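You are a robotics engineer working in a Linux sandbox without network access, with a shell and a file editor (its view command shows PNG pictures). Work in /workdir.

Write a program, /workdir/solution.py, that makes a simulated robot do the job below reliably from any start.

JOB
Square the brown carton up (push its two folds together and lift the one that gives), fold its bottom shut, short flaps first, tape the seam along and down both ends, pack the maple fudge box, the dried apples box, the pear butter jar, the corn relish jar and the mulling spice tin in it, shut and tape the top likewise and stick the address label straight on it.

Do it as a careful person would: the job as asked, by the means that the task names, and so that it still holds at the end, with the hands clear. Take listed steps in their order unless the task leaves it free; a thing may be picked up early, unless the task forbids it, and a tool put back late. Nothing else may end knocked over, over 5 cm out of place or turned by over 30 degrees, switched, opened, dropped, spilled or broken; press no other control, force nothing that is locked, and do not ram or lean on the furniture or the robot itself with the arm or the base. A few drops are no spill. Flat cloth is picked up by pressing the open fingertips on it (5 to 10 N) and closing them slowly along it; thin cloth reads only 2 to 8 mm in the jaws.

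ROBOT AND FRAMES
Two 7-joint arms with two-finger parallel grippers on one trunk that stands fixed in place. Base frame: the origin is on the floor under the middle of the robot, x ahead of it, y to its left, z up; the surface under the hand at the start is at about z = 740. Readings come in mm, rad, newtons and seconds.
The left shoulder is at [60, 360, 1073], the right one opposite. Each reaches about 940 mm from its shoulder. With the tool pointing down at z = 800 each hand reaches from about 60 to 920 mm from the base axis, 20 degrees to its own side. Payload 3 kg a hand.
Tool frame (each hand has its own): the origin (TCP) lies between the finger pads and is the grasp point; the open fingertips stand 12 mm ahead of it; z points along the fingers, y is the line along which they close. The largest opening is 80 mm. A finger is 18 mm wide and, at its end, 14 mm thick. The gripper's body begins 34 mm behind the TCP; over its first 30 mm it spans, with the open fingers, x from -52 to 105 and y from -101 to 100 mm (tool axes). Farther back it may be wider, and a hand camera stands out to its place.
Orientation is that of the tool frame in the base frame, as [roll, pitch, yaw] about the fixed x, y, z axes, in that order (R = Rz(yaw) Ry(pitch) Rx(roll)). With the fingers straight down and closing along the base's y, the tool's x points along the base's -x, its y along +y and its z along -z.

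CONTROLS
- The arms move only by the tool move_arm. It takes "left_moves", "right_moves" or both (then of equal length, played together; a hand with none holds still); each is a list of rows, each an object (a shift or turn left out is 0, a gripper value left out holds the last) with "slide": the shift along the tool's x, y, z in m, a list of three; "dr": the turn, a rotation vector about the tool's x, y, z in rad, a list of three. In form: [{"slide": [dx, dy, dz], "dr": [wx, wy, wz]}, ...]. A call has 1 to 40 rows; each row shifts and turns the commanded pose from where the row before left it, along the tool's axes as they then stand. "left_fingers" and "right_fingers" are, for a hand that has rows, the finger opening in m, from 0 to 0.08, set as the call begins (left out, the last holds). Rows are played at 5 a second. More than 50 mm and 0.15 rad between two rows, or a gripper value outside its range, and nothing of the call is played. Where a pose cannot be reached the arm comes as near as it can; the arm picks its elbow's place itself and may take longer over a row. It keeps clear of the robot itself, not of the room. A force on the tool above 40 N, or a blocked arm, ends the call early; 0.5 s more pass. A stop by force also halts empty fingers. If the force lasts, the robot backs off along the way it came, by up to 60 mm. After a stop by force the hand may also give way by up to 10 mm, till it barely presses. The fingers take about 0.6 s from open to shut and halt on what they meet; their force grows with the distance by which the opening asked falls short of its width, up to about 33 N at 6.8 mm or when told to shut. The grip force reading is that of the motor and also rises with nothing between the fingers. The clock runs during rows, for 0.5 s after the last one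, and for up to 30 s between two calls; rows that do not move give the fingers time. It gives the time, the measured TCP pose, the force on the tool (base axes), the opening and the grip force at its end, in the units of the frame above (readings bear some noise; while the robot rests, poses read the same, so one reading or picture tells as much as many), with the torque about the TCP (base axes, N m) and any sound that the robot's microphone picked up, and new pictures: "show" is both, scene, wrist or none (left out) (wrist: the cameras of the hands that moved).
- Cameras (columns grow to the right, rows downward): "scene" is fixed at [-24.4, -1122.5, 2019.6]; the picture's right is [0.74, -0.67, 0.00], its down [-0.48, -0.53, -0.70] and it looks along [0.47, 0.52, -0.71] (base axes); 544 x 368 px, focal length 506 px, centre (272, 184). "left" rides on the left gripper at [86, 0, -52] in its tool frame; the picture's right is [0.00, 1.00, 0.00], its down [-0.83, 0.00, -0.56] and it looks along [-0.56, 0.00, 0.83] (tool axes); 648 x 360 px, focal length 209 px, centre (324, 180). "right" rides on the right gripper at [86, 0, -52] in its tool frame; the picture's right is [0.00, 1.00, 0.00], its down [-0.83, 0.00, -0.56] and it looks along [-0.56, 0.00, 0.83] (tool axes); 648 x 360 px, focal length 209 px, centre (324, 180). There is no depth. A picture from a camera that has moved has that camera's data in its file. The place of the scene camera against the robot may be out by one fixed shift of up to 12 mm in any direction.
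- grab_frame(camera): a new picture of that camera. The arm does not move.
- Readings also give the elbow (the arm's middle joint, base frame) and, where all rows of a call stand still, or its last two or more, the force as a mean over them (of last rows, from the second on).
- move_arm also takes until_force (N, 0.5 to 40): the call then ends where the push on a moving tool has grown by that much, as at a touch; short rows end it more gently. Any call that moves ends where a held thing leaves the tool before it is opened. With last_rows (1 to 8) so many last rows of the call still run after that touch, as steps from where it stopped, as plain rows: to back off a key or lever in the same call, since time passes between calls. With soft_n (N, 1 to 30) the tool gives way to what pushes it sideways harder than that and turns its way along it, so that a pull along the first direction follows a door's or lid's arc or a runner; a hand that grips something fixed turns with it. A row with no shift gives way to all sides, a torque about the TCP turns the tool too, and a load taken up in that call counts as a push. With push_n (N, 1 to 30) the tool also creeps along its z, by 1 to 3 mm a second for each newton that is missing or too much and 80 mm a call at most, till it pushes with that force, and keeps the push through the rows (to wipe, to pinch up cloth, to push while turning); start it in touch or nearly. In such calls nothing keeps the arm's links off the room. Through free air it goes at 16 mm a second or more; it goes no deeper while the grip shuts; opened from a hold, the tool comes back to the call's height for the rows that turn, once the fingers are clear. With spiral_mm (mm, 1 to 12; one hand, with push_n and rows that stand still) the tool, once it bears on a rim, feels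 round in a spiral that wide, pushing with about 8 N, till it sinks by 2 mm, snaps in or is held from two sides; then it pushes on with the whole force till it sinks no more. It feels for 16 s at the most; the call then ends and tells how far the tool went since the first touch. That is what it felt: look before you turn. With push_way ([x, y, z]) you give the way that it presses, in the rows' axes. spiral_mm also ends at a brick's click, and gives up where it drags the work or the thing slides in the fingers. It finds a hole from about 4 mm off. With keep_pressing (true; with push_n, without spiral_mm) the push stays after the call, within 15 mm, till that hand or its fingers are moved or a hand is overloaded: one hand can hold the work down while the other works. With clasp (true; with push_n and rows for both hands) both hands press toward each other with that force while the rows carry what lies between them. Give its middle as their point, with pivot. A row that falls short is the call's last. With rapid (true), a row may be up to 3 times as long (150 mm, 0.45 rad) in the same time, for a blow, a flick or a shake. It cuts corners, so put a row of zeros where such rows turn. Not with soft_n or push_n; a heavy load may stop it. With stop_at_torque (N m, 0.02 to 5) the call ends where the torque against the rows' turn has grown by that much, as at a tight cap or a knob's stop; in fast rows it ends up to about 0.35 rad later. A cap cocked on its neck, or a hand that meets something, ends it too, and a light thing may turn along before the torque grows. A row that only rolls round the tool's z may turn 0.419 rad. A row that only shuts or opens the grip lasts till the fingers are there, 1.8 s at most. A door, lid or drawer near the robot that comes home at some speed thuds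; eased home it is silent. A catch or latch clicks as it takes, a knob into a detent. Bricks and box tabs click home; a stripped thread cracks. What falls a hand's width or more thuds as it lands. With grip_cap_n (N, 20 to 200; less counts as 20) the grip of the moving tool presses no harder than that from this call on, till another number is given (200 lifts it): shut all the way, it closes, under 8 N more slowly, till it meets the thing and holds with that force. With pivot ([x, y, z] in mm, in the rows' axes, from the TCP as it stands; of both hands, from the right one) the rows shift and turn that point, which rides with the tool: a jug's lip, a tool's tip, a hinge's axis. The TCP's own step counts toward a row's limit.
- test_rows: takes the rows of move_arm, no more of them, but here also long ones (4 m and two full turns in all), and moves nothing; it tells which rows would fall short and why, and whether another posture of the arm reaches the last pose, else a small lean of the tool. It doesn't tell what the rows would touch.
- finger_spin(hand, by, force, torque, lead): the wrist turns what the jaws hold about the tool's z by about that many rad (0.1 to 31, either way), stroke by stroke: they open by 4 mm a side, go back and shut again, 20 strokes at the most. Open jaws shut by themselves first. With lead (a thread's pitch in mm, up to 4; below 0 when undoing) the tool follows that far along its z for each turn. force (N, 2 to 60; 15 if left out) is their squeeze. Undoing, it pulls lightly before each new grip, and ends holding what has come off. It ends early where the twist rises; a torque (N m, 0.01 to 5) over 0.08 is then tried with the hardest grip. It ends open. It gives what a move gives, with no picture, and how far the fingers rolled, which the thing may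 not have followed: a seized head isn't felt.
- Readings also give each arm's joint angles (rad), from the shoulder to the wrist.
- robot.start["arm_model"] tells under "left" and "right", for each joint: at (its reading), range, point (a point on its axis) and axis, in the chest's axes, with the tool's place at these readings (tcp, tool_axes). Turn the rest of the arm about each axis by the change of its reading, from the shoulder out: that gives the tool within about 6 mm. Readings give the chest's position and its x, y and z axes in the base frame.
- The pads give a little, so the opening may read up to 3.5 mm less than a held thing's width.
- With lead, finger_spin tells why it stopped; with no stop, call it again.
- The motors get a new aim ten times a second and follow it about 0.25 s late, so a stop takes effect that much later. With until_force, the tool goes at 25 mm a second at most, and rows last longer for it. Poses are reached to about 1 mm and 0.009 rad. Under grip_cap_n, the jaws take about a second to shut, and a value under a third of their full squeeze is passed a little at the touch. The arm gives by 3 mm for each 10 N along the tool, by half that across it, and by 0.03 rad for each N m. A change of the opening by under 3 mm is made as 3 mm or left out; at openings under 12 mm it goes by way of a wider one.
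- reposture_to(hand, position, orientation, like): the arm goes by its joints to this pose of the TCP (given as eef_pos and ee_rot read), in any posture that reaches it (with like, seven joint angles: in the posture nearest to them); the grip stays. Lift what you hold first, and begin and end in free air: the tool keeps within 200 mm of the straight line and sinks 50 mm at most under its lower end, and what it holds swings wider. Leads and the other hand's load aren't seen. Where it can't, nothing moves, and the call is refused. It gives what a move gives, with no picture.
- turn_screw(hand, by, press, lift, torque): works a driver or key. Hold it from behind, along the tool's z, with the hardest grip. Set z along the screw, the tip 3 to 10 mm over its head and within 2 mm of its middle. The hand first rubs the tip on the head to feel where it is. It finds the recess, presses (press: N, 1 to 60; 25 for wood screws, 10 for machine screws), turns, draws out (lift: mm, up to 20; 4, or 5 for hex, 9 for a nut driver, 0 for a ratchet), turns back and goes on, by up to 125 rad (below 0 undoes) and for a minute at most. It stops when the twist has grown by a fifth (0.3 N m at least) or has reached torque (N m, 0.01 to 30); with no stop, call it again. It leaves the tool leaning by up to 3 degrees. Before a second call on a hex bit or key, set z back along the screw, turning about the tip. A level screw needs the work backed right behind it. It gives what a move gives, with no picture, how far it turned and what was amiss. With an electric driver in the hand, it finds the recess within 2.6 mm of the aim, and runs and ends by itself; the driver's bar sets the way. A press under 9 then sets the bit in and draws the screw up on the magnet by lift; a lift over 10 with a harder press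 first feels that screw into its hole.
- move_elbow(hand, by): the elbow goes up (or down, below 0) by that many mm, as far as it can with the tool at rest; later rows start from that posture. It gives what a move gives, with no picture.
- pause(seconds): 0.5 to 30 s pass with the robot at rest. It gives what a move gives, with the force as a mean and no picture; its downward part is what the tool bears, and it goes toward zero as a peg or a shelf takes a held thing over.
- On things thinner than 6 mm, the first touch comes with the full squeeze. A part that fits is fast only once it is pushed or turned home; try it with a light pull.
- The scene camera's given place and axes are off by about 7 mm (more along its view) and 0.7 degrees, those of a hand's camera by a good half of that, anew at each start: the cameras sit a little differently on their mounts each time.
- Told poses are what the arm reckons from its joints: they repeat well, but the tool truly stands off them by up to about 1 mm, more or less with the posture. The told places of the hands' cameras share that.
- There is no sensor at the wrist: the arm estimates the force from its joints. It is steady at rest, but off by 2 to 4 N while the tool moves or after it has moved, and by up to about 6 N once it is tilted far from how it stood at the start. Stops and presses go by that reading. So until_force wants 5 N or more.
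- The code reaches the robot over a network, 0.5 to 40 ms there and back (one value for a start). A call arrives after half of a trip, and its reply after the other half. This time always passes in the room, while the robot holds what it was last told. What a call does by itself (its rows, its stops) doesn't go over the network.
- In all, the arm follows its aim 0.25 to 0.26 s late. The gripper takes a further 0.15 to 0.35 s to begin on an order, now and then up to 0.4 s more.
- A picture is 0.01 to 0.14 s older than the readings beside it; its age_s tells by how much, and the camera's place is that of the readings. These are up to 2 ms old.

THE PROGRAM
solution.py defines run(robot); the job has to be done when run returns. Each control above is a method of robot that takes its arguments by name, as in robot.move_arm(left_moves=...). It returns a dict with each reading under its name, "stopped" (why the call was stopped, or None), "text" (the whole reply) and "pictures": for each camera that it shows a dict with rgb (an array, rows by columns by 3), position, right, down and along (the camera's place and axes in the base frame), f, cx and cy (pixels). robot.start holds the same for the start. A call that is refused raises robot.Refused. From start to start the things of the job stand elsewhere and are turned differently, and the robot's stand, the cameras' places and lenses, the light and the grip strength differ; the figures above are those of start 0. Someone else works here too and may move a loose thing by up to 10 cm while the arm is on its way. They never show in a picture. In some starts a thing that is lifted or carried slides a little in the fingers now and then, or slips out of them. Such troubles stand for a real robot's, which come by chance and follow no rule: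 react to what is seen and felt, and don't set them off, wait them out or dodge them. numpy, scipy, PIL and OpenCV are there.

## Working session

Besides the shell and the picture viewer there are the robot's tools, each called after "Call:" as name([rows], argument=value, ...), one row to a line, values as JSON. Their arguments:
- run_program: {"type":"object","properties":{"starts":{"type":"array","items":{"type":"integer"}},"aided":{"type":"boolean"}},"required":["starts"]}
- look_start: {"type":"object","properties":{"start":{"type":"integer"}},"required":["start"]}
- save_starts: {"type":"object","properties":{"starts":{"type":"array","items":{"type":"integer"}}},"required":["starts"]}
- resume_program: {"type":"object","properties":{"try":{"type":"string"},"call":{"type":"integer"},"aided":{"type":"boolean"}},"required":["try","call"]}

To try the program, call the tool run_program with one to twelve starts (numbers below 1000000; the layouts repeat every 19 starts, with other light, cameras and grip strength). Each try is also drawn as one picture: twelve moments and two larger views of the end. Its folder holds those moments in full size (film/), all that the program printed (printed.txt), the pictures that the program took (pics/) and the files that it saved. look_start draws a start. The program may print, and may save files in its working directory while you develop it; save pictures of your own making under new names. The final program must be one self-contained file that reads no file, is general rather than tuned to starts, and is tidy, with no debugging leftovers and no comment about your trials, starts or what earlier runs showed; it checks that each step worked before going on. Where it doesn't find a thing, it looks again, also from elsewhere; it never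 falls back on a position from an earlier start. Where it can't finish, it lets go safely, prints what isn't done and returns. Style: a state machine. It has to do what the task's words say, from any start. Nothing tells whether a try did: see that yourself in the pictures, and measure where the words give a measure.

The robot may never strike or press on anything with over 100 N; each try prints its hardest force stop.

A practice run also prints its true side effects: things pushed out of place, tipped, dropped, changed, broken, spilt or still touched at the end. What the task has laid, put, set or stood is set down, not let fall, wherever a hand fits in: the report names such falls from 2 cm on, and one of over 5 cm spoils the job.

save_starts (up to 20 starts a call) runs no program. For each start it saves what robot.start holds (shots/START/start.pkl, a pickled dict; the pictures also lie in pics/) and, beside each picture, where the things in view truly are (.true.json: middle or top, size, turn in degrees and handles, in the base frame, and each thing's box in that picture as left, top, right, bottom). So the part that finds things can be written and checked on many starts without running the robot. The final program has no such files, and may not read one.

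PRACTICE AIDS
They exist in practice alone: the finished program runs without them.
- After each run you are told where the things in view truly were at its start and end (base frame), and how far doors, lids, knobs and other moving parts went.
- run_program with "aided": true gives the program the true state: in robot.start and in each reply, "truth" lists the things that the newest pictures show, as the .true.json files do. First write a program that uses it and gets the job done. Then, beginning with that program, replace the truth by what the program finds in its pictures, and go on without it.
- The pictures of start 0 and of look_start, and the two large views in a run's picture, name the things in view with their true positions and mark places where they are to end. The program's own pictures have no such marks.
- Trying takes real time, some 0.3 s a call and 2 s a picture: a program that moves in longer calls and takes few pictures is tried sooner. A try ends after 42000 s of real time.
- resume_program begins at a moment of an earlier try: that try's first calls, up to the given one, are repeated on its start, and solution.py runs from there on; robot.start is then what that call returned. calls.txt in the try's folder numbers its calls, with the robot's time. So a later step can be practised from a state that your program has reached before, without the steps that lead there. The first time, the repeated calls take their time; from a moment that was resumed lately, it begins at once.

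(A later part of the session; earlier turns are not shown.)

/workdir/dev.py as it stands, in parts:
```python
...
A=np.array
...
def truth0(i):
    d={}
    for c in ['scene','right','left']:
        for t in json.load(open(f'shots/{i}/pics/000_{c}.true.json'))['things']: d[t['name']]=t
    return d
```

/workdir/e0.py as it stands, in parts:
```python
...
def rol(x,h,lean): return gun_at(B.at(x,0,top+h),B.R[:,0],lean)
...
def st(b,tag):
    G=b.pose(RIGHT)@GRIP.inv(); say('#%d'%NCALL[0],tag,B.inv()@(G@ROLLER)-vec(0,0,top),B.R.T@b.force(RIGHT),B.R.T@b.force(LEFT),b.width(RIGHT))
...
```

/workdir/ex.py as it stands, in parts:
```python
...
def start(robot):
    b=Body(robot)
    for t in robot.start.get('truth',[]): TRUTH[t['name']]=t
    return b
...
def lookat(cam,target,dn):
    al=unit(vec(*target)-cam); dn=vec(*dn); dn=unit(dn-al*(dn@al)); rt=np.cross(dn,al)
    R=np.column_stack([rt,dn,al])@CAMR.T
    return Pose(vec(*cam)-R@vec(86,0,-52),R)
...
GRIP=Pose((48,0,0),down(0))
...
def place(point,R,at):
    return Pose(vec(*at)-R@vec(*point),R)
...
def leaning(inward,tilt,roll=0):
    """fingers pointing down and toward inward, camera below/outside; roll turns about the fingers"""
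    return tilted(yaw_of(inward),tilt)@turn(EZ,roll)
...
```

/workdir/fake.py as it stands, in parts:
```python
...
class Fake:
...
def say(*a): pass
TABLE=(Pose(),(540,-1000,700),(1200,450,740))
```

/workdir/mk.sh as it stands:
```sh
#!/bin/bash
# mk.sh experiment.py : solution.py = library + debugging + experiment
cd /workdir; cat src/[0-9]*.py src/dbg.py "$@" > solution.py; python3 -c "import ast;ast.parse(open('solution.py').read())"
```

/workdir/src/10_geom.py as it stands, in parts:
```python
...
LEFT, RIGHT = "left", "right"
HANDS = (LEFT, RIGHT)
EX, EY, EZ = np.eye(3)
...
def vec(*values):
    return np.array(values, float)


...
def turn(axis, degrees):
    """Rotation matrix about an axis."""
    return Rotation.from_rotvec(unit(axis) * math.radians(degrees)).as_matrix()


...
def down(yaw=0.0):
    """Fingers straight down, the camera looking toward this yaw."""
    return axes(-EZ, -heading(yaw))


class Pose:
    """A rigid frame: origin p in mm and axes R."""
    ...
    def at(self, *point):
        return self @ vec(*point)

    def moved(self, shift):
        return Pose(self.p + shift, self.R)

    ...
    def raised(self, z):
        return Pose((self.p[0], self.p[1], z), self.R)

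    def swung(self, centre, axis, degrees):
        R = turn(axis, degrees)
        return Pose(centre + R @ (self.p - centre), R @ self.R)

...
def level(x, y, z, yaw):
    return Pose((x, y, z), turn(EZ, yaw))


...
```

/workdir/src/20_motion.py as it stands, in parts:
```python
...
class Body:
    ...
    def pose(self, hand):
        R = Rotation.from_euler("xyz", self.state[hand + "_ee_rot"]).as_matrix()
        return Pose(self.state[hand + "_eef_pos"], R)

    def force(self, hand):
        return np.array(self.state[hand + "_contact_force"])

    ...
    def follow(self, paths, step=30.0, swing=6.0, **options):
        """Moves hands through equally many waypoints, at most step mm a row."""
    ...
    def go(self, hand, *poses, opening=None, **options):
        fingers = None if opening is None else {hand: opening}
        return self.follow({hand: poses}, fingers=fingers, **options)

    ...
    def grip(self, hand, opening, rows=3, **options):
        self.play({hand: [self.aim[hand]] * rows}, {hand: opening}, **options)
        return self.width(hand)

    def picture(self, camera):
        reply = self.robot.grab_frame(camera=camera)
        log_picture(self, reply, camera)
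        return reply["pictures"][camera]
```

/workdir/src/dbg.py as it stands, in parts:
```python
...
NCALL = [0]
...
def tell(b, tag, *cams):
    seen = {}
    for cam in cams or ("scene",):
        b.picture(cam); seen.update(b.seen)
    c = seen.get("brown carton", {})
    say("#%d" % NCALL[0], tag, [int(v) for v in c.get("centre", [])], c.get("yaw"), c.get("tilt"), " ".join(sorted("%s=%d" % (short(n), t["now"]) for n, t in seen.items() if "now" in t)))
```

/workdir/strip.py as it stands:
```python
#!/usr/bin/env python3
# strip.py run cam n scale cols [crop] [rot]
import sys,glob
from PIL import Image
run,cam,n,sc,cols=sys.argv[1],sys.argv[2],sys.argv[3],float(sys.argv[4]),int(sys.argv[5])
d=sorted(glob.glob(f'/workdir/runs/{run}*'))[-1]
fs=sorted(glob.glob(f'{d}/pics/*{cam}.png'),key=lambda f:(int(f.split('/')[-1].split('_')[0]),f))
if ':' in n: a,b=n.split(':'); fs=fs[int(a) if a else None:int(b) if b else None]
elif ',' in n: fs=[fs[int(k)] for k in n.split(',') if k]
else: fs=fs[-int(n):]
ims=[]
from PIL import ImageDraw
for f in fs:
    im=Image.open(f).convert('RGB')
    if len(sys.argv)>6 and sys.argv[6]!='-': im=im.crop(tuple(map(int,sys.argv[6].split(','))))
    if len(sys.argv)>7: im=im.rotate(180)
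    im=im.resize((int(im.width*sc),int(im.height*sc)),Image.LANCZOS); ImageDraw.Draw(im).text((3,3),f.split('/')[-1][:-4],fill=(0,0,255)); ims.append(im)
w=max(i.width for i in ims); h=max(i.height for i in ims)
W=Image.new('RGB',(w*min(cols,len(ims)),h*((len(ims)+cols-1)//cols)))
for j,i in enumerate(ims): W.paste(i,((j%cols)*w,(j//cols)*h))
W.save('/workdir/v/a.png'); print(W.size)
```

View /workdir/v/a.png

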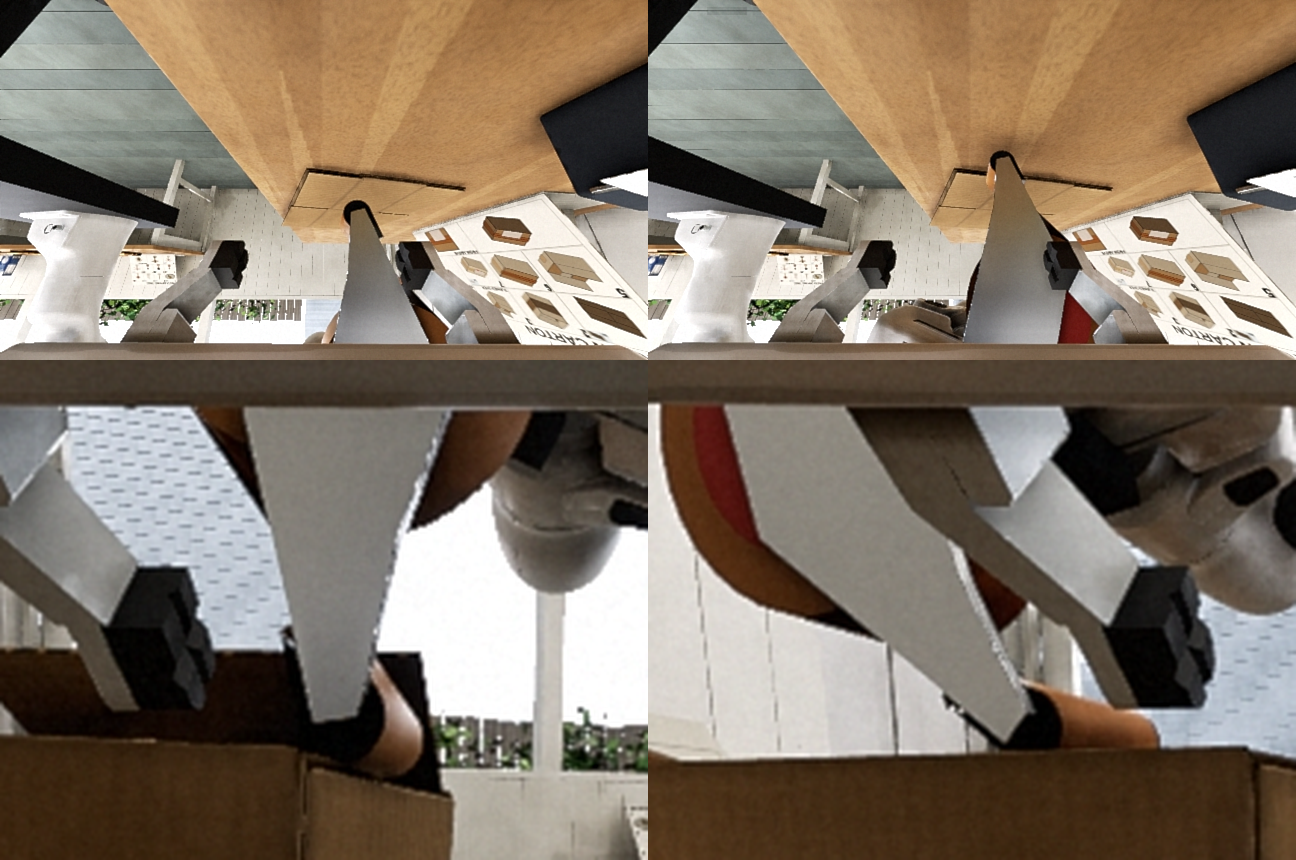

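```bash
cd /workdir; cat > e1.py <<'E'
def run(robot):
    global B
    b=start(robot); B=level(663,-104,740,154)
    b.aim[RIGHT]=b.aim[RIGHT].moved(vec(0,0,-1))
    b.go(RIGHT,*[rol(*p) for p in ((106,11,28),(118,9,30),(127,2,40),(128,-8,50),(126,-16,55))],step=3,swing=3); st(b,'corner')
    b.go(RIGHT,rol(116.5,-18,55),step=3); st(b,'w'); b.picture(LEFT)
    b.go(RIGHT,rol(116.5,-62,55),step=4); st(b,'w')
    for L in (45,38,32,27,22):
        b.go(RIGHT,rol(116.5,-62,L),swing=2); st(b,'tilt %d'%L)
        if 'snap' in b.state['text']: break
    b.picture(LEFT)
    b.go(RIGHT,rol(150,-62,L),step=5); st(b,'off')
    b.go(RIGHT,rol(200,0,30),step=8); st(b,'off')
    b.go(LEFT,b.aim[LEFT].moved(vec(0,0,40)),step=8)
    b.go(RIGHT,rol(200,100,20),rol(0,100,0),rol(-150,100,0),step=20)
    b.go(LEFT,lookat(B.at(290,-110,290),B.at(100,0,150),(0,0,1))); tell(b,'away',LEFT,'scene')
E
./mk.sh ex.py e0.py e1.py
```

```text
(no output)
```

Call:
resume_program(try="044_start9", call=159, aided=true)

```text
start 9: the program ran to its end; ended at 297 s after 15 calls; force stops 0; side effects: parcel gun is still touched; picture: runs/046_start9/film.png
truly, at the start (base frame, mm): brown carton middle [727.0, -182.0, 742.0], turned -106.0 degrees; maple fudge box middle [707.0, 4.0, 758.0], turned 53.0 degrees; brown carton inside top [680.0, -169.0, 818.0], turned -106.0 degrees; dried apples box middle [704.0, 121.0, 762.0], turned 91.0 degrees; pear butter jar middle [726.0, 271.0, 763.0], turned 123.0 degrees; corn relish jar middle [620.0, 98.0, 763.0], turned -109.0 degrees; mulling spice tin middle [610.0, 195.0, 760.0], turned 166.0 degrees; address label middle [881.0, 99.0, 815.0], turned -112.0 degrees; brown carton back bottom flap middle [596.0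, -301.0, 751.0], turned to 0.0 degrees (shut 90.0, open 0.0); brown carton back wall middle [687.0, -327.0, 751.0], turned to 178.0 degrees (shut 90.0, open 0.0); brown carton front bottom flap middle [637.0, -157.0, 742.0], turned to 0.0 degrees (shut 90.0, open 0.0); brown carton back top flap middle [777.0, -352.0, 751.0], turned to 0.0 degrees (shut 90.0, open 0.0); brown carton left bottom flap middle [649.0, -129.0, 748.0], turned to 0.0 degrees (shut 90.0, open 0.0); brown carton left wall middle [735.0, -153.0, 748.0], turned to 2.0 degrees (shut 90.0, open 0.0); label feeder middle [905.0, 89.0, 777.0], turned -112.0 degrees; brown carton front top flap middle [818.0, -208.0, 742.0], turned to 0.0 degrees (shut 90.0, open 0.0)
truly, at the end (base frame, mm): brown carton middle [626.0, -172.0, 871.0], turned -26.0 degrees; maple fudge box middle [690.0, 370.0, 758.0], turned 0.0 degrees; brown carton inside top [660.0, -103.0, 921.0], turned -26.0 degrees; dried apples box middle [790.0, 370.0, 762.0], turned 180.0 degrees; pear butter jar middle [726.0, 271.0, 763.0], turned 123.0 degrees; corn relish jar middle [601.0, 371.0, 763.0], turned -89.0 degrees; mulling spice tin middle [610.0, 195.0, 760.0], turned 166.0 degrees; address label middle [881.0, 99.0, 815.0], turned -112.0 degrees; red tape gun middle [844.0, -192.0, 1169.0], turned -175.0 degrees; brown carton left bottom flap middle [600.0, -75.0, 923.0], turned to 89.7 degrees (shut 90.0, open 0.0); brown carton left wall middle [567.0, -57.0, 871.0], turned to 87.5 degrees (shut 90.0, open 0.0); brown carton back bottom flap middle [682.0, -71.0, 927.0], turned to 90.0 degrees (shut 90.0, open 0.0); brown carton front bottom flap middle [643.0, -137.0, 927.0], turned to 90.0 degrees (shut 90.0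, open 0.0); brown carton back wall middle [699.0, -37.0, 871.0], turned to 92.5 degrees (shut 90.0, open 0.0); brown carton left top flap middle [566.0, -57.0, 782.0], turned to -0.0 degrees (shut 90.0, open 0.0); brown carton right bottom flap middle [725.0, -133.0, 923.0], turned to 89.7 degrees (shut 90.0, open 0.0)
truly, parts that move: brown carton back bottom flap turns from 90 (shut) to 0 (open) degrees: 0 at the start, 0 to 90 on the way, 90 at the end; brown carton back wall turns from 90 (shut) to 0 (open) degrees: 178 at the start, 92.5 to 178 on the way, 92.5 at the end; brown carton front bottom flap turns from 90 (shut) to 0 (open) degrees: 0 at the start, 0 to 90.1 on the way, 90 at the end; brown carton back top flap turns from 90 (shut) to 0 (open) degrees: 0 at the start, 0 to 0.6 on the way, 0.6 at the end; brown carton left bottom flap turns from 90 (shut) to 0 (open) degrees: 0 at the start, 0 to 89.7 on the way, 89.7 at the end; brown carton left wall turns from 90 (shut) to 0 (open) degrees: 2 at the start, 2 to 87.5 on the way, 87.5 at the end; brown carton front top flap turns from 90 (shut) to 0 (open) degrees: 0 at the start, 0 to 1.1 on the way, 1.1 at the end; brown carton right bottom flap turns from 90 (shut) to 0 (open) degrees: 89.8 at the start, 89.7 to 89.8 on the way, 89.7 at the end
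#2 corner [125.6   0.3 -16.2] [ 0.2  0.4 -3.5] [-0.5 -0.4 26.6] 21.9
   rip
#3 w [119.3  -0.7 -19.2] [ 6.4 -0.  -3.8] [-0.3 -0.3 26.4] 22.1
   rip
#5 w [118.1  -0.7 -62.8] [ 5.  -0.7 -4.2] [-0.5 -0.4 26.5] 22.1
#6 tilt 45 [118.1   0.5 -62.9] [ 5.5  0.7 -5.2] [-1.8 -0.9 27.3] 22.1
  #7 t=282 R[ 476  -11 1034] e[-1.9  2.6  1.9]/1.0 F[-11.1   5.4  -1.8] w22.3 heard: snap
#7 tilt 38 [122.3  -1.1 -61.6] [12.3  0.  -1.8] [-1.8 -1.  27.3] 22.3
#9 off [148.4   0.9 -61.9] [-0.2  0.9 -4.7] [-1.7 -0.8 26. ] 22.1
#10 off [198.2  -0.1   0.4] [ 0.1  0.6 -5.4] [-1.7 -1.4 26.6] 22.1
#15 away [626, -172, 871] -26.0 90 fb=90 kb=90 kt=0 kw=92 lb=89 lt=0 lw=87 rb=89
```

```bash
cd /workdir; python3 strip.py 046 left 3 1.5 3 200,40,520,280 r
```

```text
(1440, 360)
```

View /workdir/v/a.png

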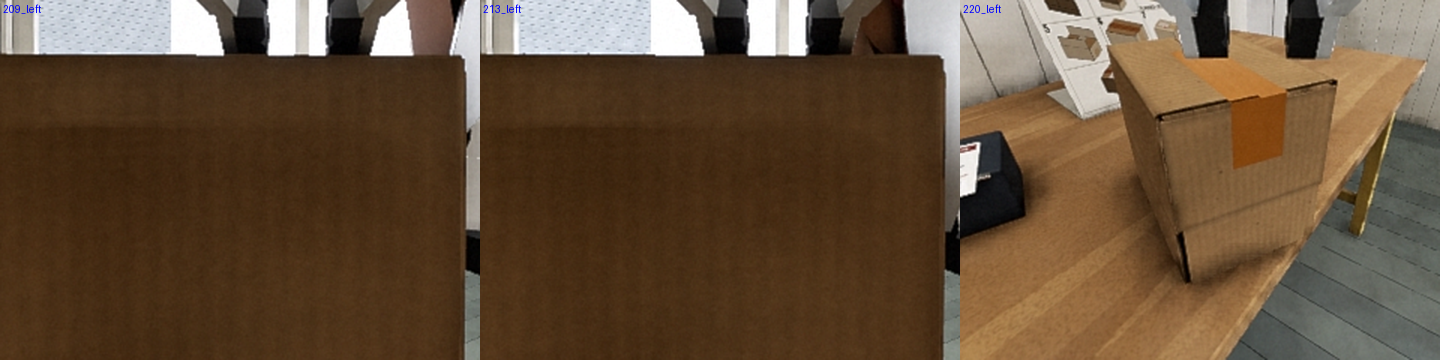

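```bash
cd /workdir; cat > lay.py <<'E'
from dev import *
def rect(im,T,c,size,yaw,col,th=1):
    a=np.radians(yaw); u=A([np.cos(a),np.sin(a)]); v=A([-u[1],u[0]])
    P=[T(A(c[:2])+sx*u*size[0]/2+sy*v*size[1]/2) for sx,sy in((1,1),(1,-1),(-1,-1),(-1,1))]
    cv2.polylines(im,[A(P,np.int32)],True,col,th)
if __name__=='__main__':
  ims=[]
  for i in range(19):
    t=truth0(i); im=np.full((170,330,3),255,np.uint8)
    T=lambda p:(int((480-p[1])/4),int((1120-p[0])/4))
    for x in (540,700,900): cv2.line(im,T((x,480)),T((x,-840)),(220,220,220))
    for y in (0,-360,360): cv2.line(im,T((440,y)),T((1120,y)),(220,220,220))
    for n,d in t.items():
        if 'flap' in n or 'wall' in n or 'inside' in n or 'size' not in d: continue
        col=(200,0,0) if 'gun' in n else (0,0,0) if 'feeder' in n else (150,100,0) if 'carton' in n else (0,0,255) if 'label' in n else (0,150,0)
        c=d['centre']; 
        if n=='brown carton':
            a=np.radians(d['yaw']); rect(im,T,A(c[:2])+75*A([np.cos(a),np.sin(a)]),(360,262),d['yaw'],col); continue
        rect(im,T,c,d['size'],d['yaw'],col)
    cv2.putText(im,str(i),(3,14),0,0.5,(0,0,0)); cv2.rectangle(im,(0,0),(329,169),(0,0,0)); ims.append(im)
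    print(i,[ (n.split()[-1],[int(v) for v in d['centre'][:2]],int(d['yaw'])) for n,d in t.items() if n in('label feeder','red tape gun','brown carton')],len([n for n in t if n.split()[-1] in('box','jar','tin')]))
  ims.append(ims[0]*0)
  Image.fromarray(np.vstack([np.hstack(ims[k:k+4]) for k in range(0,20,4)])).save('v/a.png')
E
python3 lay.py
```

```text
0 [('carton', [713, -334], -105)] 5
1 [('carton', [731, -300], -75)] 5
2 [('carton', [706, -224], -88), ('feeder', [864, -47], -98)] 5
3 [('carton', [725, -246], -86), ('feeder', [855, 25], -91)] 5
4 [('carton', [749, -267], -91)] 5
5 [('carton', [785, -216], -87)] 5
6 [('carton', [719, -239], -113)] 5
7 [('carton', [758, -255], -84), ('feeder', [861, 30], -90)] 5
8 [('carton', [672, -370], -81)] 5
9 [('carton', [727, -182], -106), ('feeder', [905, 89], -112)] 5
10 [('carton', [678, -311], -74), ('feeder', [887, 34], -76)] 5
11 [('carton', [791, -364], -105)] 5
12 [('carton', [712, -207], -82), ('feeder', [883, 110], -60)] 5
13 [('carton', [743, -163], -98)] 5
14 [('carton', [706, -227], -79), ('feeder', [868, -8], -89)] 5
15 [('carton', [700, -202], -105)] 5
16 [('carton', [714, -249], -85)] 5
17 [('carton', [726, -178], -98)] 5
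18 [('carton', [669, -227], -74), ('feeder', [870, -3], -105)] 5
```

View /workdir/v/a.png

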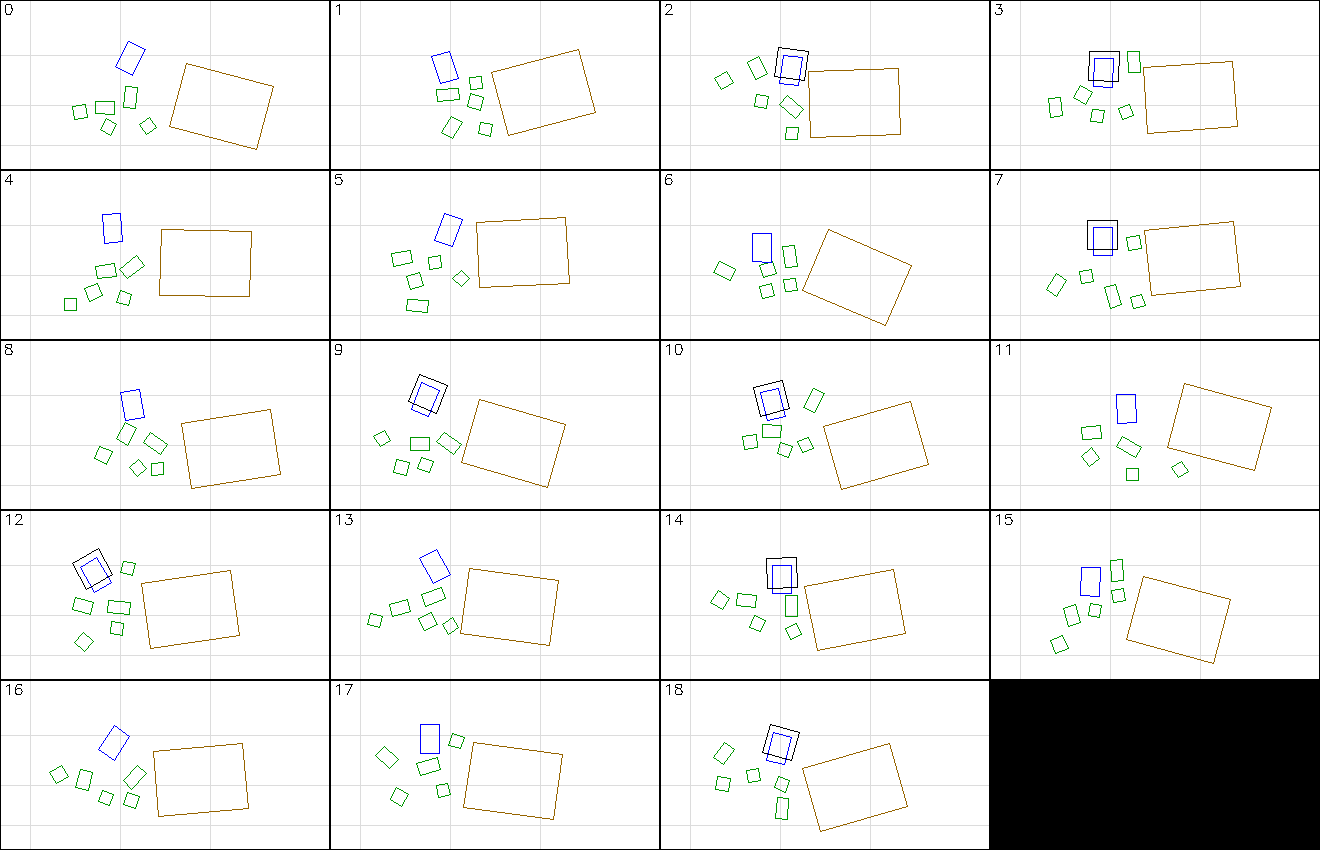

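```bash
cd /workdir; cat fake.py; cat off.py | head -30; cat /tmp/t2.py
```

```text
"""offline stand-in for the robot: traces the rows by IK, tells reach and clearances"""
exec(open('/workdir/off.py').read())
import itertools
def _parts(w):
    h=w/2
    return [((-10,h,-12),(10,h+15,12)),((-10,-h-15,-12),(10,-h,12)),((-10,h,-37),(10,h+26,-12)),((-10,-h-26,-37),(10,-h,-12)),
      ((-17,-102,-58),(17,102,-37)),((-25,-102,-80),(25,102,-58)),((-31,-102,-102),(31,102,-80)),((-52,-15,-82),(-28,15,-48)),((75,-16,-88),(112,16,-52)),((30,-16,-106),(100,16,-80))]
PN=['tip','tip','fing','fing','body1','body2','body3','black','cam','bracket']
def _pts(lo,hi,s=9):
    ax=[np.linspace(a,b,max(2,int((b-a)/s)+1)) for a,b in zip(lo,hi)]
    g=np.array(list(itertools.product(*ax))); on=((g==lo)|(g==hi)).any(1); return g[on]
_C={}
def hand_pts(w):
    w=round(w)
    if w not in _C:
        ps=[_pts(np.array(a,float),np.array(b,float)) for a,b in _parts(w)]
        _C[w]=(np.vstack(ps),np.concatenate([[n]*len(p) for n,p in zip(PN,ps)]))
    return _C[w]
def boxd(P,lo,hi):
    d=np.maximum(np.array(lo)-P,P-np.array(hi)); return np.linalg.norm(np.maximum(d,0),axis=1)+np.minimum(d.max(1),0)
def balls(h,q):
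    T,pt,ax=CH[h].forward(q); out=[]
    for z in (-140,-170,-205,-235): out.append((T.at(0,0,z),46 if z>-150 else 52,'wrist'))
    out.append((pt[5],62,'j6'))
    el=pt[3]
    for s in np.linspace(0.15,1,7): out.append((pt[5]+(el-pt[5])*s,58+12*s,'fore'))
    for s in np.linspace(0.2,1,4): out.append((el+(pt[0]-el)*s,72,'upper'))
    return out
class Fake:
    Refused=Exception
    def __init__(s,q=None,w=(80,80)):
        s.q=dict(q or Q0); s.w=dict(zip(HANDS,w)); s.cmd={h:CH[h].forward(s.q[h])[0] for h in HANDS}; s.n=0; s.t=0
        s.obst={}; s.held={}; s.tag=''; s.limit=12
        s.start=dict(s.reply(),arm_model=S0['arm_model']); s.start['chest position']=S0['chest position']
    def reply(s):
        r={'stopped':None,'text':'','time_s':s.t,'pictures':{c:None for c in ('left','right','scene')}}
        for h in HANDS:
            r[h+'_eef_pos']=s.cmd[h].p; r[h+'_ee_rot']=Rotation.from_matrix(s.cmd[h].R).as_euler('xyz'); r[h+'_contact_force']=np.zeros(3); r[h+'_width']=s.w[h]; r[h+'_joint angles']=s.q[h]
        return r
    def check(s,worst):
        def note(k,d): worst[k]=min(worst.get(k,1e9),d)
        W={}; Bl={h:balls(h,s.q[h]) for h in HANDS}
        for h in HANDS:
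            p,n=hand_pts(s.w[h]); 
            if h in s.held: p=np.vstack([p,s.held[h]]); n=np.concatenate([n,['held']*len(s.held[h])])
            W[h]=(s.cmd[h]@p,n)
        for h,o in ((LEFT,RIGHT),(RIGHT,LEFT)):
            P,n=W[h]; Q=s.cmd[o].inv()@P
            if np.linalg.norm(s.cmd[h].p-s.cmd[o].p)<600:
                for (lo,hi),m in zip(_parts(s.w[o]),PN):
                    d=boxd(Q,lo,hi); i=d.argmin(); note('%s%s-%s%s'%(h[0].upper(),n[i],o[0].upper(),m),d[i])
            for c,r,m in Bl[o]:
                d=np.linalg.norm(P-c,axis=1)-r; i=d.argmin(); note('%s%s-%s%s'%(h[0].upper(),n[i],o[0].upper(),m),d[i])
            for name,(F,lo,hi) in s.obst.items():
                k=~np.isin(n,['tip']); d=boxd(F.inv()@P[k],lo,hi); i=d.argmin(); note('%s%s-%s'%(h[0].upper(),n[k][i],name),d[i])
                for c,r,m in Bl[h]: note('%s%s-%s'%(h[0].upper(),m,name),boxd((F.inv()@c)[None],lo,hi)[0]-r)
        for c,r,m in Bl[LEFT]:
            for c2,r2,m2 in Bl[RIGHT]: note('L%s-R%s'%(m,m2),np.linalg.norm(c-c2)-r-r2)
    def move_arm(s,**k):
        s.n+=1; worst={}; fails=[]
        n=len(k.get('left_moves') or k.get('right_moves'))
        for h in HANDS:
            if h+'_fingers' in k: s.w[h]=k[h+'_fingers']*1000
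        for i in range(n):
            for h in HANDS:
                if h+'_moves' in k:
                    r=k[h+'_moves'][i]; s.cmd[h]=s.cmd[h]@Pose(np.array(r['slide'])*1000,Rotation.from_rotvec(r['dr']).as_matrix())
                    q=CH[h].solve(s.cmd[h],s.q[h])
                    if q is None: fails.append(h[0].upper()+str(i))
                    else: s.q[h]=q
            s.check(worst)
        s.t+=n*0.2+0.5
        bad=sorted((d,k) for k,d in worst.items() if d<s.limit)[:5]
        print(s.n,s.tag,' '.join('%s%s'%(h[0].upper(),np.degrees(s.q[h]).round().astype(int).tolist()) for h in HANDS if h+'_moves' in k).replace(', ',' '),('UNREACH %s..%s/%d'%(fails[0],fails[-1],n)) if fails else '',' '.join('%s:%d'%(k,d) for d,k in bad))
        return s.reply()
    def reposture_to(s,hand,position,orientation,like):
        s.n+=1; P=Pose(position,Rotation.from_euler('xyz',orientation).as_matrix()); q=CH[hand].solve(P,like,rounds=100)
        print(s.n,'repose',None if q is None else np.degrees(q).round()); s.q[hand]=q; s.cmd[hand]=P; return s.reply()
    def grab_frame(s,camera): return s.reply()
    def pause(s,seconds): return s.reply()
def log_call(*a): pass
def log_picture(*a): pass
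def tell(*a): pass
def where(*a): pass
def say(*a): pass
TABLE=(Pose(),(540,-1000,700),(1200,450,740))
import glob,pickle
for f in sorted(glob.glob('/workdir/src/[0-9]*.py'))+['/workdir/src/dbg.py']: exec(compile(open(f).read(),f,'exec'))
S0=pickle.load(open('/workdir/shots/0/start.pkl','rb'))
CH={h:Chain(S0['arm_model'][h],Pose(S0['chest position'])) for h in HANDS}
Q0={h:np.array(S0[h+'_joint angles']) for h in HANDS}
def reach(h,pose,tries=4):
    rng=np.random.default_rng(0)
    for k in range(tries):
        q=CH[h].solve(pose,Q0[h]+(rng.normal(size=7)*0.7 if k else 0),rounds=60)
        if q is not None: return q
exec(open('/workdir/ex.py').read())
def trace(h,poses,q=None,show=True):
    q=Q0[h] if q is None else q
    last=CH[h].forward(q)[0]
    for P in poses:
        mm,dg=last.gap(P); n=max(1,int(max(mm/30,dg/6))+1)
        for i in range(n):
            r=CH[h].solve(last.toward(P,(i+1)/n),q)
            if r is None: print('fail',i,n,np.degrees(q).round()); return None
            q=r
        last=P
        if show: print(P.p.round(),np.degrees(q).round(),'elbow',CH[h].forward(q)[1][3].round(),'wrist',CH[h].forward(q)[1][5].round())
    return q
exec(open('/workdir/fake.py').read()); exec(open('/workdir/e0.py').read()); exec(open('/workdir/e1.py').read())
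ql=trace(LEFT,[Pose((600,0,1100),down(-55)),short_pose(B0,top,1,-30,70)],show=False); qr=trace(RIGHT,[Pose((600,-400,1100),down(125)),short_pose(B0,top,-1,-30,70)],show=False)
f=Fake({LEFT:ql,RIGHT:qr},(40,40)); f.obst={'table':TABLE}
gun_pose=lambda: level(684,-625,769,21); gt=st=lambda *a:0
run(f)
f.start.update(f.reply()); b=start(f)
for p in ((120,0,50),(122,-55,60),(122,-55,20),(122,-55,80)): b.go(RIGHT,rol(*p))
```

```bash
cd /workdir; cat > e2.py <<'E'
def clasp_pose(C,side,theta,phi,gap):
    """C: frame at the middle of the clasp; side +1 is the right hand's wall"""
    y=C.R[:,1]; R=turn(y,theta)@leaning(-side*y,90-phi)
    return place((0,0,12),R,C.p+side*y*(78.5+gap+9*abs(math.sin(math.radians(phi)))))
def clasp(b,keys,F,**o):
    return b.follow({h:[clasp_pose(F.moved(vec(0,0,z)),s,t,p,g) for z,t,p,g in keys] for h,s in ((LEFT,-1),(RIGHT,1))},**o)
def roll_keys(g,sg=1,z0=135):
    K=[(z0,0,25,g),(z0+50,0,25,g)]
    for t in range(10,181,10):
        K.append((np.interp(t,[0,40,100,180],[z0+50,200,190,186.5-z0+45]),sg*t,np.interp(t,[0,100,170,180],[25,25,-30,-30]),g))
    return K
E
cat > /tmp/t3.py <<'E'
exec(open('/workdir/fake.py').read()); exec(open('/workdir/e2.py').read())
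for beta in (155,170):
  for sg in (1,-1):
    print('beta',beta,sg)
    F=level(650,-105,740,beta)
    f=Fake(None,(80,80)); f.obst={'table':TABLE,'feeder':(level(864,-47,740,-98),(-60,-80,0),(60,60,75))}
    b=start(f)
    clasp(b,[(280,0,70,60),(135,0,25,30)],F); 
    K=roll_keys(-3,sg)
    for i in range(0,len(K),5): clasp(b,K[i:i+5],F)
    clasp(b,[(51.5,sg*180,-30,-3)],F)
E
python3 /tmp/t3.py
```

```text
beta 155 1
1  L[-8 64 38 71 32 69 -116] R[-1 20 4 133 102 54 -151]  
2  L[-17 56 50 90 40 50 -147] R[4 11 6 136 121 46 -183]  
3  L[-32 75 69 98 41 34 -206] R[87 45 -72 145 159 80 -205] UNREACH R8..R9/10 
4  L[-37 90 78 99 20 29 -205] R[87 45 -72 145 159 80 -205] UNREACH R0..R12/13 Lbody3-feeder:8
5  L[-37 90 78 99 20 29 -205] R[87 45 -72 145 159 80 -205] UNREACH L0..R13/14 Lbody3-feeder:-2 Lbody2-feeder:2
6  L[-37 90 78 99 20 29 -205] R[87 45 -72 145 159 80 -205] UNREACH L0..R1/2 Lbody1-feeder:-11
beta 155 -1
1  L[-8 64 38 71 32 69 -116] R[-1 20 4 133 102 54 -151]  
2  L[0 69 35 50 31 91 -80] R[-2 18 5 126 88 63 -109]  
3  L[5 79 36 32 31 102 -67] R[-7 31 5 117 84 86 -66] UNREACH L2..L9/10 
4  L[-7 75 40 62 48 83 8] R[-9 31 9 129 110 79 -32] UNREACH L0..L8/13 
5  L[4 61 24 71 43 67 59] R[-4 27 12 127 103 44 28]  
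6  L[5 67 23 68 42 66 57] R[-3 34 12 124 106 45 23]  Lbody1-feeder:-11
beta 170 1
1  L[-14 52 40 95 49 49 -124] R[-12 28 11 121 80 60 -144]  
2  L[-21 48 53 105 61 32 -158] R[-10 18 15 128 98 53 -176]  
3  L[-41 93 83 114 29 2 -206] R[77 63 -72 139 159 105 -205]  
4  L[-41 93 83 114 29 2 -206] R[77 63 -72 139 159 105 -205] UNREACH L0..R12/13 
5  L[-41 93 83 114 29 2 -206] R[77 63 -72 139 159 105 -205] UNREACH L0..R13/14 
6  L[-41 93 83 114 29 2 -206] R[77 63 -72 139 159 105 -205] UNREACH L0..R1/2 
beta 170 -1
1  L[-14 52 40 95 49 49 -124] R[-12 28 11 121 80 60 -144]  
2  L[-8 52 36 83 45 67 -87] R[-11 27 11 113 69 72 -105]  
3  L[-3 68 33 61 48 92 -39] R[-13 41 10 99 68 94 -60]  
4  L[-9 59 33 88 71 70 -8] R[-14 38 11 116 91 83 -23]  
5  L[5 49 21 92 62 52 52] R[-3 32 8 118 82 54 36]  
6  L[6 55 20 89 62 50 49] R[-3 38 8 116 84 53 32]  
```

```bash
cd /workdir; cat > e2.py <<'E'
def clasp_pose(C,side,theta,phi,gap):
    """C: frame at the middle of the clasp; side +1 is the right hand's wall"""
    y=C.R[:,1]; R=turn(y,-theta)@leaning(-side*y,90-phi)
    return place((0,0,12),R,C.p+side*y*(78.5+gap+9*abs(math.sin(math.radians(phi)))))
def clasp(b,keys,F,**o):
    return b.follow({h:[clasp_pose(F.moved(vec(0,0,z)),s,t,p,g) for z,t,p,g in keys] for h,s in ((LEFT,-1),(RIGHT,1))},**o)
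def roll_keys(g,z0=130):
    K=[(z0+40,0,25,g)]
    for t in range(10,181,10):
        K.append((np.interp(t,[0,40,100,180],[z0+40,190,180,186.5-z0+40]),t,np.interp(t,[0,80,180],[25,-22,-35]),g))
    return K
def sync(b,*hands):
    for h in hands: b.aim[h]=b.pose(h)
def gun_back(b,G):
    p1=Pose((650,-520,1060),down(0)); p2=p1.swung(p1.p,EX,75); g=G@GRIP
    b.go(RIGHT,p2,step=20,swing=4); b.go(RIGHT,p1,swing=4); b.go(RIGHT,g.raised(850),step=20,swing=4); sync(b,RIGHT)
    b.go(RIGHT,g.raised(785),step=12); b.go(RIGHT,g.raised(770),step=4); b.grip(RIGHT,55); b.go(RIGHT,g.raised(950))
def fs(b,tag): say('#%d'%NCALL[0],tag,B.R.T@b.force(LEFT),B.R.T@b.force(RIGHT))
def flip(b):
    F=B
    clasp(b,[(330,0,60,90)],F,fingers={LEFT:80,RIGHT:80}); sync(b,*HANDS)
    clasp(b,[(200,0,35,50),(130,0,25,12)],F); sync(b,*HANDS); fs(b,'before')
    clasp(b,[(130,0,25,-3)],F,step=3); fs(b,'clasp'); tell(b,'','scene')
    K=roll_keys(-3)
    for i in (0,5,10,15):
        clasp(b,K[i:i+5],F,step=12,swing=4); fs(b,K[i:i+5][-1][1]); tell(b,'','scene')
    clasp(b,[(57,180,-35,-3)],F,step=6); fs(b,'down')
    clasp(b,[(57,180,-35,10)],F,step=4); clasp(b,[(120,180,-35,60),(260,180,-50,110)],F); tell(b,'done','scene')
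E
cat > e1.py <<'E'
def run(robot):
    global B
    b=start(robot); B=level(663,-104,740,154)
    b.go(LEFT,Pose((560,200,1100),down(-60)))
    gun_back(b,level(684,-625,769,21))
    flip(b)
E
cat > /tmp/t3.py <<'E'
exec(open('/workdir/fake.py').read()); exec(open('/workdir/e0.py').read()); exec(open('/workdir/e2.py').read()); exec(open('/workdir/e1.py').read())
f=Fake(None,(80,80)); f.obst={'table':TABLE,'feeder':(level(905,89,740,-112),(-60,-80,0),(60,60,75))}
run(f)
E
python3 /tmp/t3.py; ./mk.sh ex.py e0.py e2.py e1.py
```

```text
1  L[13 -5 4 120 0 65 -43]  
2  R[-31 35 -4 84 60 111 -40]  
3  R[-3 12 -13 105 3 63 -17]  
4  R[-14 44 -8 86 8 50 -45]  
5  R[-14 51 -7 85 8 45 -46]  
6  R[-14 53 -7 84 8 44 -46]  
7  R[-14 53 -7 84 8 44 -46]  
8  R[-13 36 -9 84 6 60 -45]  
9  L[10 44 12 56 22 86 -100] R[-5 -9 8 133 38 47 -84]  
10  L[2 64 24 63 44 76 -119] R[-3 23 8 129 104 51 -151]  
11  L[3 63 24 65 44 74 -119] R[-2 24 9 128 105 50 -150]  
12  L[-1 70 29 57 57 89 -80] R[-10 25 11 130 111 74 -118]  
13  L[-7 55 32 88 80 65 -48] R[-14 22 21 139 143 69 -84]  
14  L[4 50 21 87 68 55 9] R[-16 23 28 132 136 39 -32]  
15  L[14 61 9 66 50 72 59] R[-20 31 32 125 96 30 32]  
16  L[14 66 9 62 49 71 57] R[-19 37 31 122 98 29 26]  
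17  L[13 66 9 61 49 72 57] R[-20 36 30 123 98 30 26]  
18  L[12 48 1 59 38 85 69] R[-28 -5 29 139 61 44 71]  
```

Call:
resume_program(try="046_start9", call=174, aided=true)

```text
start 9: the program ran to its end; ended at 345 s after 24 calls; force stops 0; side effects: none; picture: runs/047_start9/film.png
truly, at the start (base frame, mm): brown carton middle [727.0, -182.0, 742.0], turned -106.0 degrees; maple fudge box middle [707.0, 4.0, 758.0], turned 53.0 degrees; brown carton inside top [680.0, -169.0, 818.0], turned -106.0 degrees; dried apples box middle [704.0, 121.0, 762.0], turned 91.0 degrees; pear butter jar middle [726.0, 271.0, 763.0], turned 123.0 degrees; corn relish jar middle [620.0, 98.0, 763.0], turned -109.0 degrees; mulling spice tin middle [610.0, 195.0, 760.0], turned 166.0 degrees; address label middle [881.0, 99.0, 815.0], turned -112.0 degrees; brown carton back bottom flap middle [596.0, -301.0, 751.0], turned to 0.0 degrees (shut 90.0, open 0.0); brown carton back wall middle [687.0, -327.0, 751.0], turned to 178.0 degrees (shut 90.0, open 0.0); brown carton front bottom flap middle [637.0, -157.0, 742.0], turned to 0.0 degrees (shut 90.0, open 0.0); brown carton back top flap middle [777.0, -352.0, 751.0], turned to 0.0 degrees (shut 90.0, open 0.0); brown carton left bottom flap middle [649.0, -129.0, 748.0], turned to 0.0 degrees (shut 90.0, open 0.0); brown carton left wall middle [735.0, -153.0, 748.0], turned to 2.0 degrees (shut 90.0, open 0.0); label feeder middle [905.0, 89.0, 777.0], turned -112.0 degrees; brown carton front top flap middle [818.0, -208.0, 742.0], turned to 0.0 degrees (shut 90.0, open 0.0)
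truly, at the end (base frame, mm): brown carton middle [586.0, -152.0, 871.0], turned -26.0 degrees; brown carton inside top [620.0, -83.0, 921.0], turned -26.0 degrees; mulling spice tin middle [610.0, 195.0, 760.0], turned 166.0 degrees; brown carton back bottom flap middle [642.0, -51.0, 927.0], turned to 90.0 degrees (shut 90.0, open 0.0); brown carton front bottom flap middle [603.0, -118.0, 927.0], turned to 90.0 degrees (shut 90.0, open 0.0); brown carton back wall middle [659.0, -17.0, 871.0], turned to 92.5 degrees (shut 90.0, open 0.0); brown carton right bottom flap middle [685.0, -114.0, 923.0], turned to 89.7 degrees (shut 90.0, open 0.0); brown carton left bottom flap middle [560.0, -56.0, 923.0], turned to 89.7 degrees (shut 90.0, open 0.0); brown carton right wall middle [718.0, -132.0, 871.0], turned to 87.5 degrees (shut 90.0, open 0.0); brown carton front top flap middle [586.0, -152.0, 778.0], turned to 0.6 degrees (shut 90.0, open 0.0); label feeder middle [905.0, 89.0, 777.0], turned -112.0 degrees; brown carton left wall middle [527.0, -38.0, 871.0], turned to 87.5 degrees (shut 90.0, open 0.0); brown carton left top flap middle [527.0, -38.0, 782.0], turned to -0.0 degrees (shut 90.0, open 0.0); red tape gun middle [763.0, -575.0, 769.0], turned 21.0 degrees
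truly, parts that move: brown carton back bottom flap turns from 90 (shut) to 0 (open) degrees: 0 at the start, 0 to 90 on the way, 90 at the end; brown carton back wall turns from 90 (shut) to 0 (open) degrees: 178 at the start, 92.5 to 178 on the way, 92.5 at the end; brown carton front bottom flap turns from 90 (shut) to 0 (open) degrees: 0 at the start, 0 to 90.1 on the way, 90 at the end; brown carton back top flap turns from 90 (shut) to 0 (open) degrees: 0 at the start, 0 to 0 on the way, 0 at the end; brown carton left bottom flap turns from 90 (shut) to 0 (open) degrees: 0 at the start, 0 to 89.7 on the way, 89.7 at the end; brown carton left wall turns from 90 (shut) to 0 (open) degrees: 2 at the start, 2 to 87.5 on the way, 87.5 at the end; brown carton front top flap turns from 90 (shut) to 0 (open) degrees: 0 at the start, 0 to 1.1 on the way, 0.6 at the end; brown carton right bottom flap turns from 90 (shut) to 0 (open) degrees: 89.8 at the start, 89.7 to 89.8 on the way, 89.7 at the end
#10 before [ 0.  -1.4 -1.5] [ 2.2  0.6 -0.3]
#11 clasp [-1.5 -7.3 -1. ] [ 1.9  7.1 -0.8]
#12  [626, -171, 871] -26.0 90 fb=90 ft=1 kb=90 kw=92 lb=89 lt=0 lw=87
#13 40 [-3.  -6.2  1. ] [0.6 6.3 2.1]
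#14  [623, -170, 871] -26.0 90 ft=0 kb=90 kw=92 lb=89 lt=0 lw=87
#15 90 [ 0.2 -6.9  1.8] [1.3 5.8 1.2]
#16  [598, -158, 871] -26.0 90 fb=90 ft=0 kb=90 kw=92 lb=89 lt=0 lw=87 rb=89
#17 140 [-0.8 -8.  -2.4] [ 1.1  7.2 -1.5]
#18  [585, -151, 871] -26.0 90 ft=0 kb=90 kw=92 lb=89 lt=0 lw=87
#19 180 [-0.8 -5.9 -1.1] [1.9 5.4 0.2]
#20  [] None None ft=0 kb=90 kw=92 lb=89 lt=0 lw=87
#21 down [-1.6 -4.9 -0.8] [0.7 5.4 0.7]
#24 done [586, -152, 871] -26.0 90 fb=90 ft=0 kb=90 kw=92 lb=89 lt=0 lw=87
```

View /workdir/runs/047_start9/film.png

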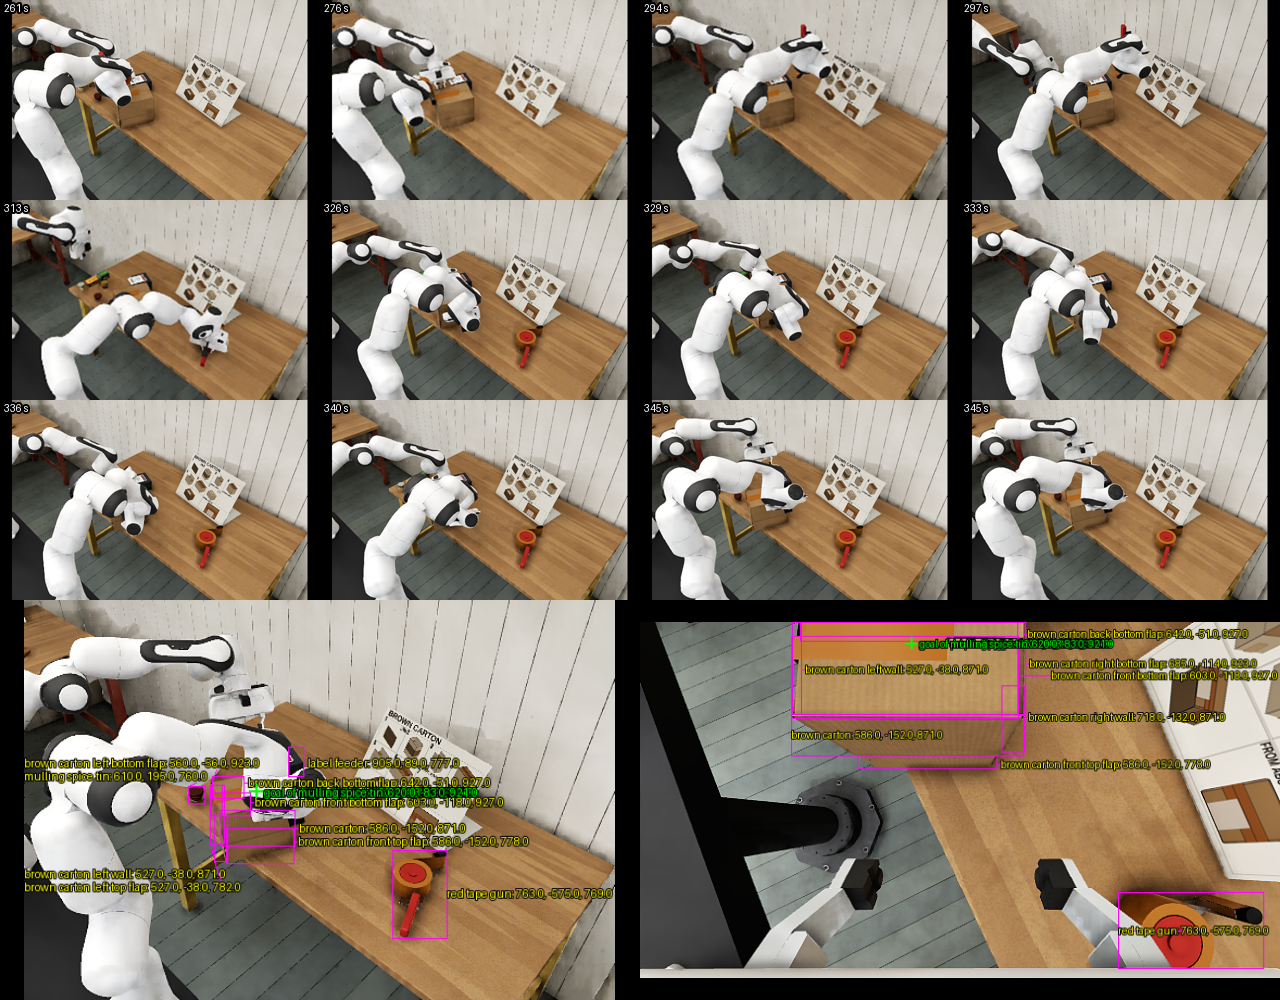

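```bash
cd /workdir; grep -h "L\[" runs/027*/log.txt runs/028*/log.txt | cut -c1-120 | head -12; cat > e1.py <<'E'
def run(robot):
    global B
    b=start(robot); B=level(663,-104,740,154); F=B
    for phi,g in ((25,-6),(0,-3),(0,-6),(-10,-4)):
        clasp(b,[(130,0,phi,12)],F,step=6); sync(b,*HANDS); fs(b,'free')
        clasp(b,[(130,0,phi,g)],F,step=3); fs(b,'clasp %d %d'%(phi,g))
        clasp(b,[(150,0,phi,g)],F,step=4); fs(b,'up'); tell(b,'','scene')
        clasp(b,[(130,0,phi,g)],F,step=4); clasp(b,[(130,0,phi,12)],F,step=4)
E
./mk.sh ex.py e0.py e2.py e1.py
```

```text
  #1 t=142 L[ 656  -55 1020] e[-0.1  0.4  0.4]/0.3 F[ 0.6 -0.5 -1.2] w3.2 
  #2 t=144 L[656 -56 995] e[-0.3 -1.   3.8]/0.4 F[ 1.8 -2.   5.3] w3.2 
  #5 t=146 L[656 -56 995] e[-0.3 -1.   3.8]/0.5 F[ 0.6 -1.2  0.9] w30.3 
  #6 t=147 L[ 656  -55 1061] e[-0.5  0.3  0.7]/0.3 F[ 2.6  0.8 -0.6] w30.3 
  #10 t=151 L[ 679   62 1098] e[-0.7  0.4  0.3]/0.2 F[ 1.5 -1.2  0.2] w30.3 
```

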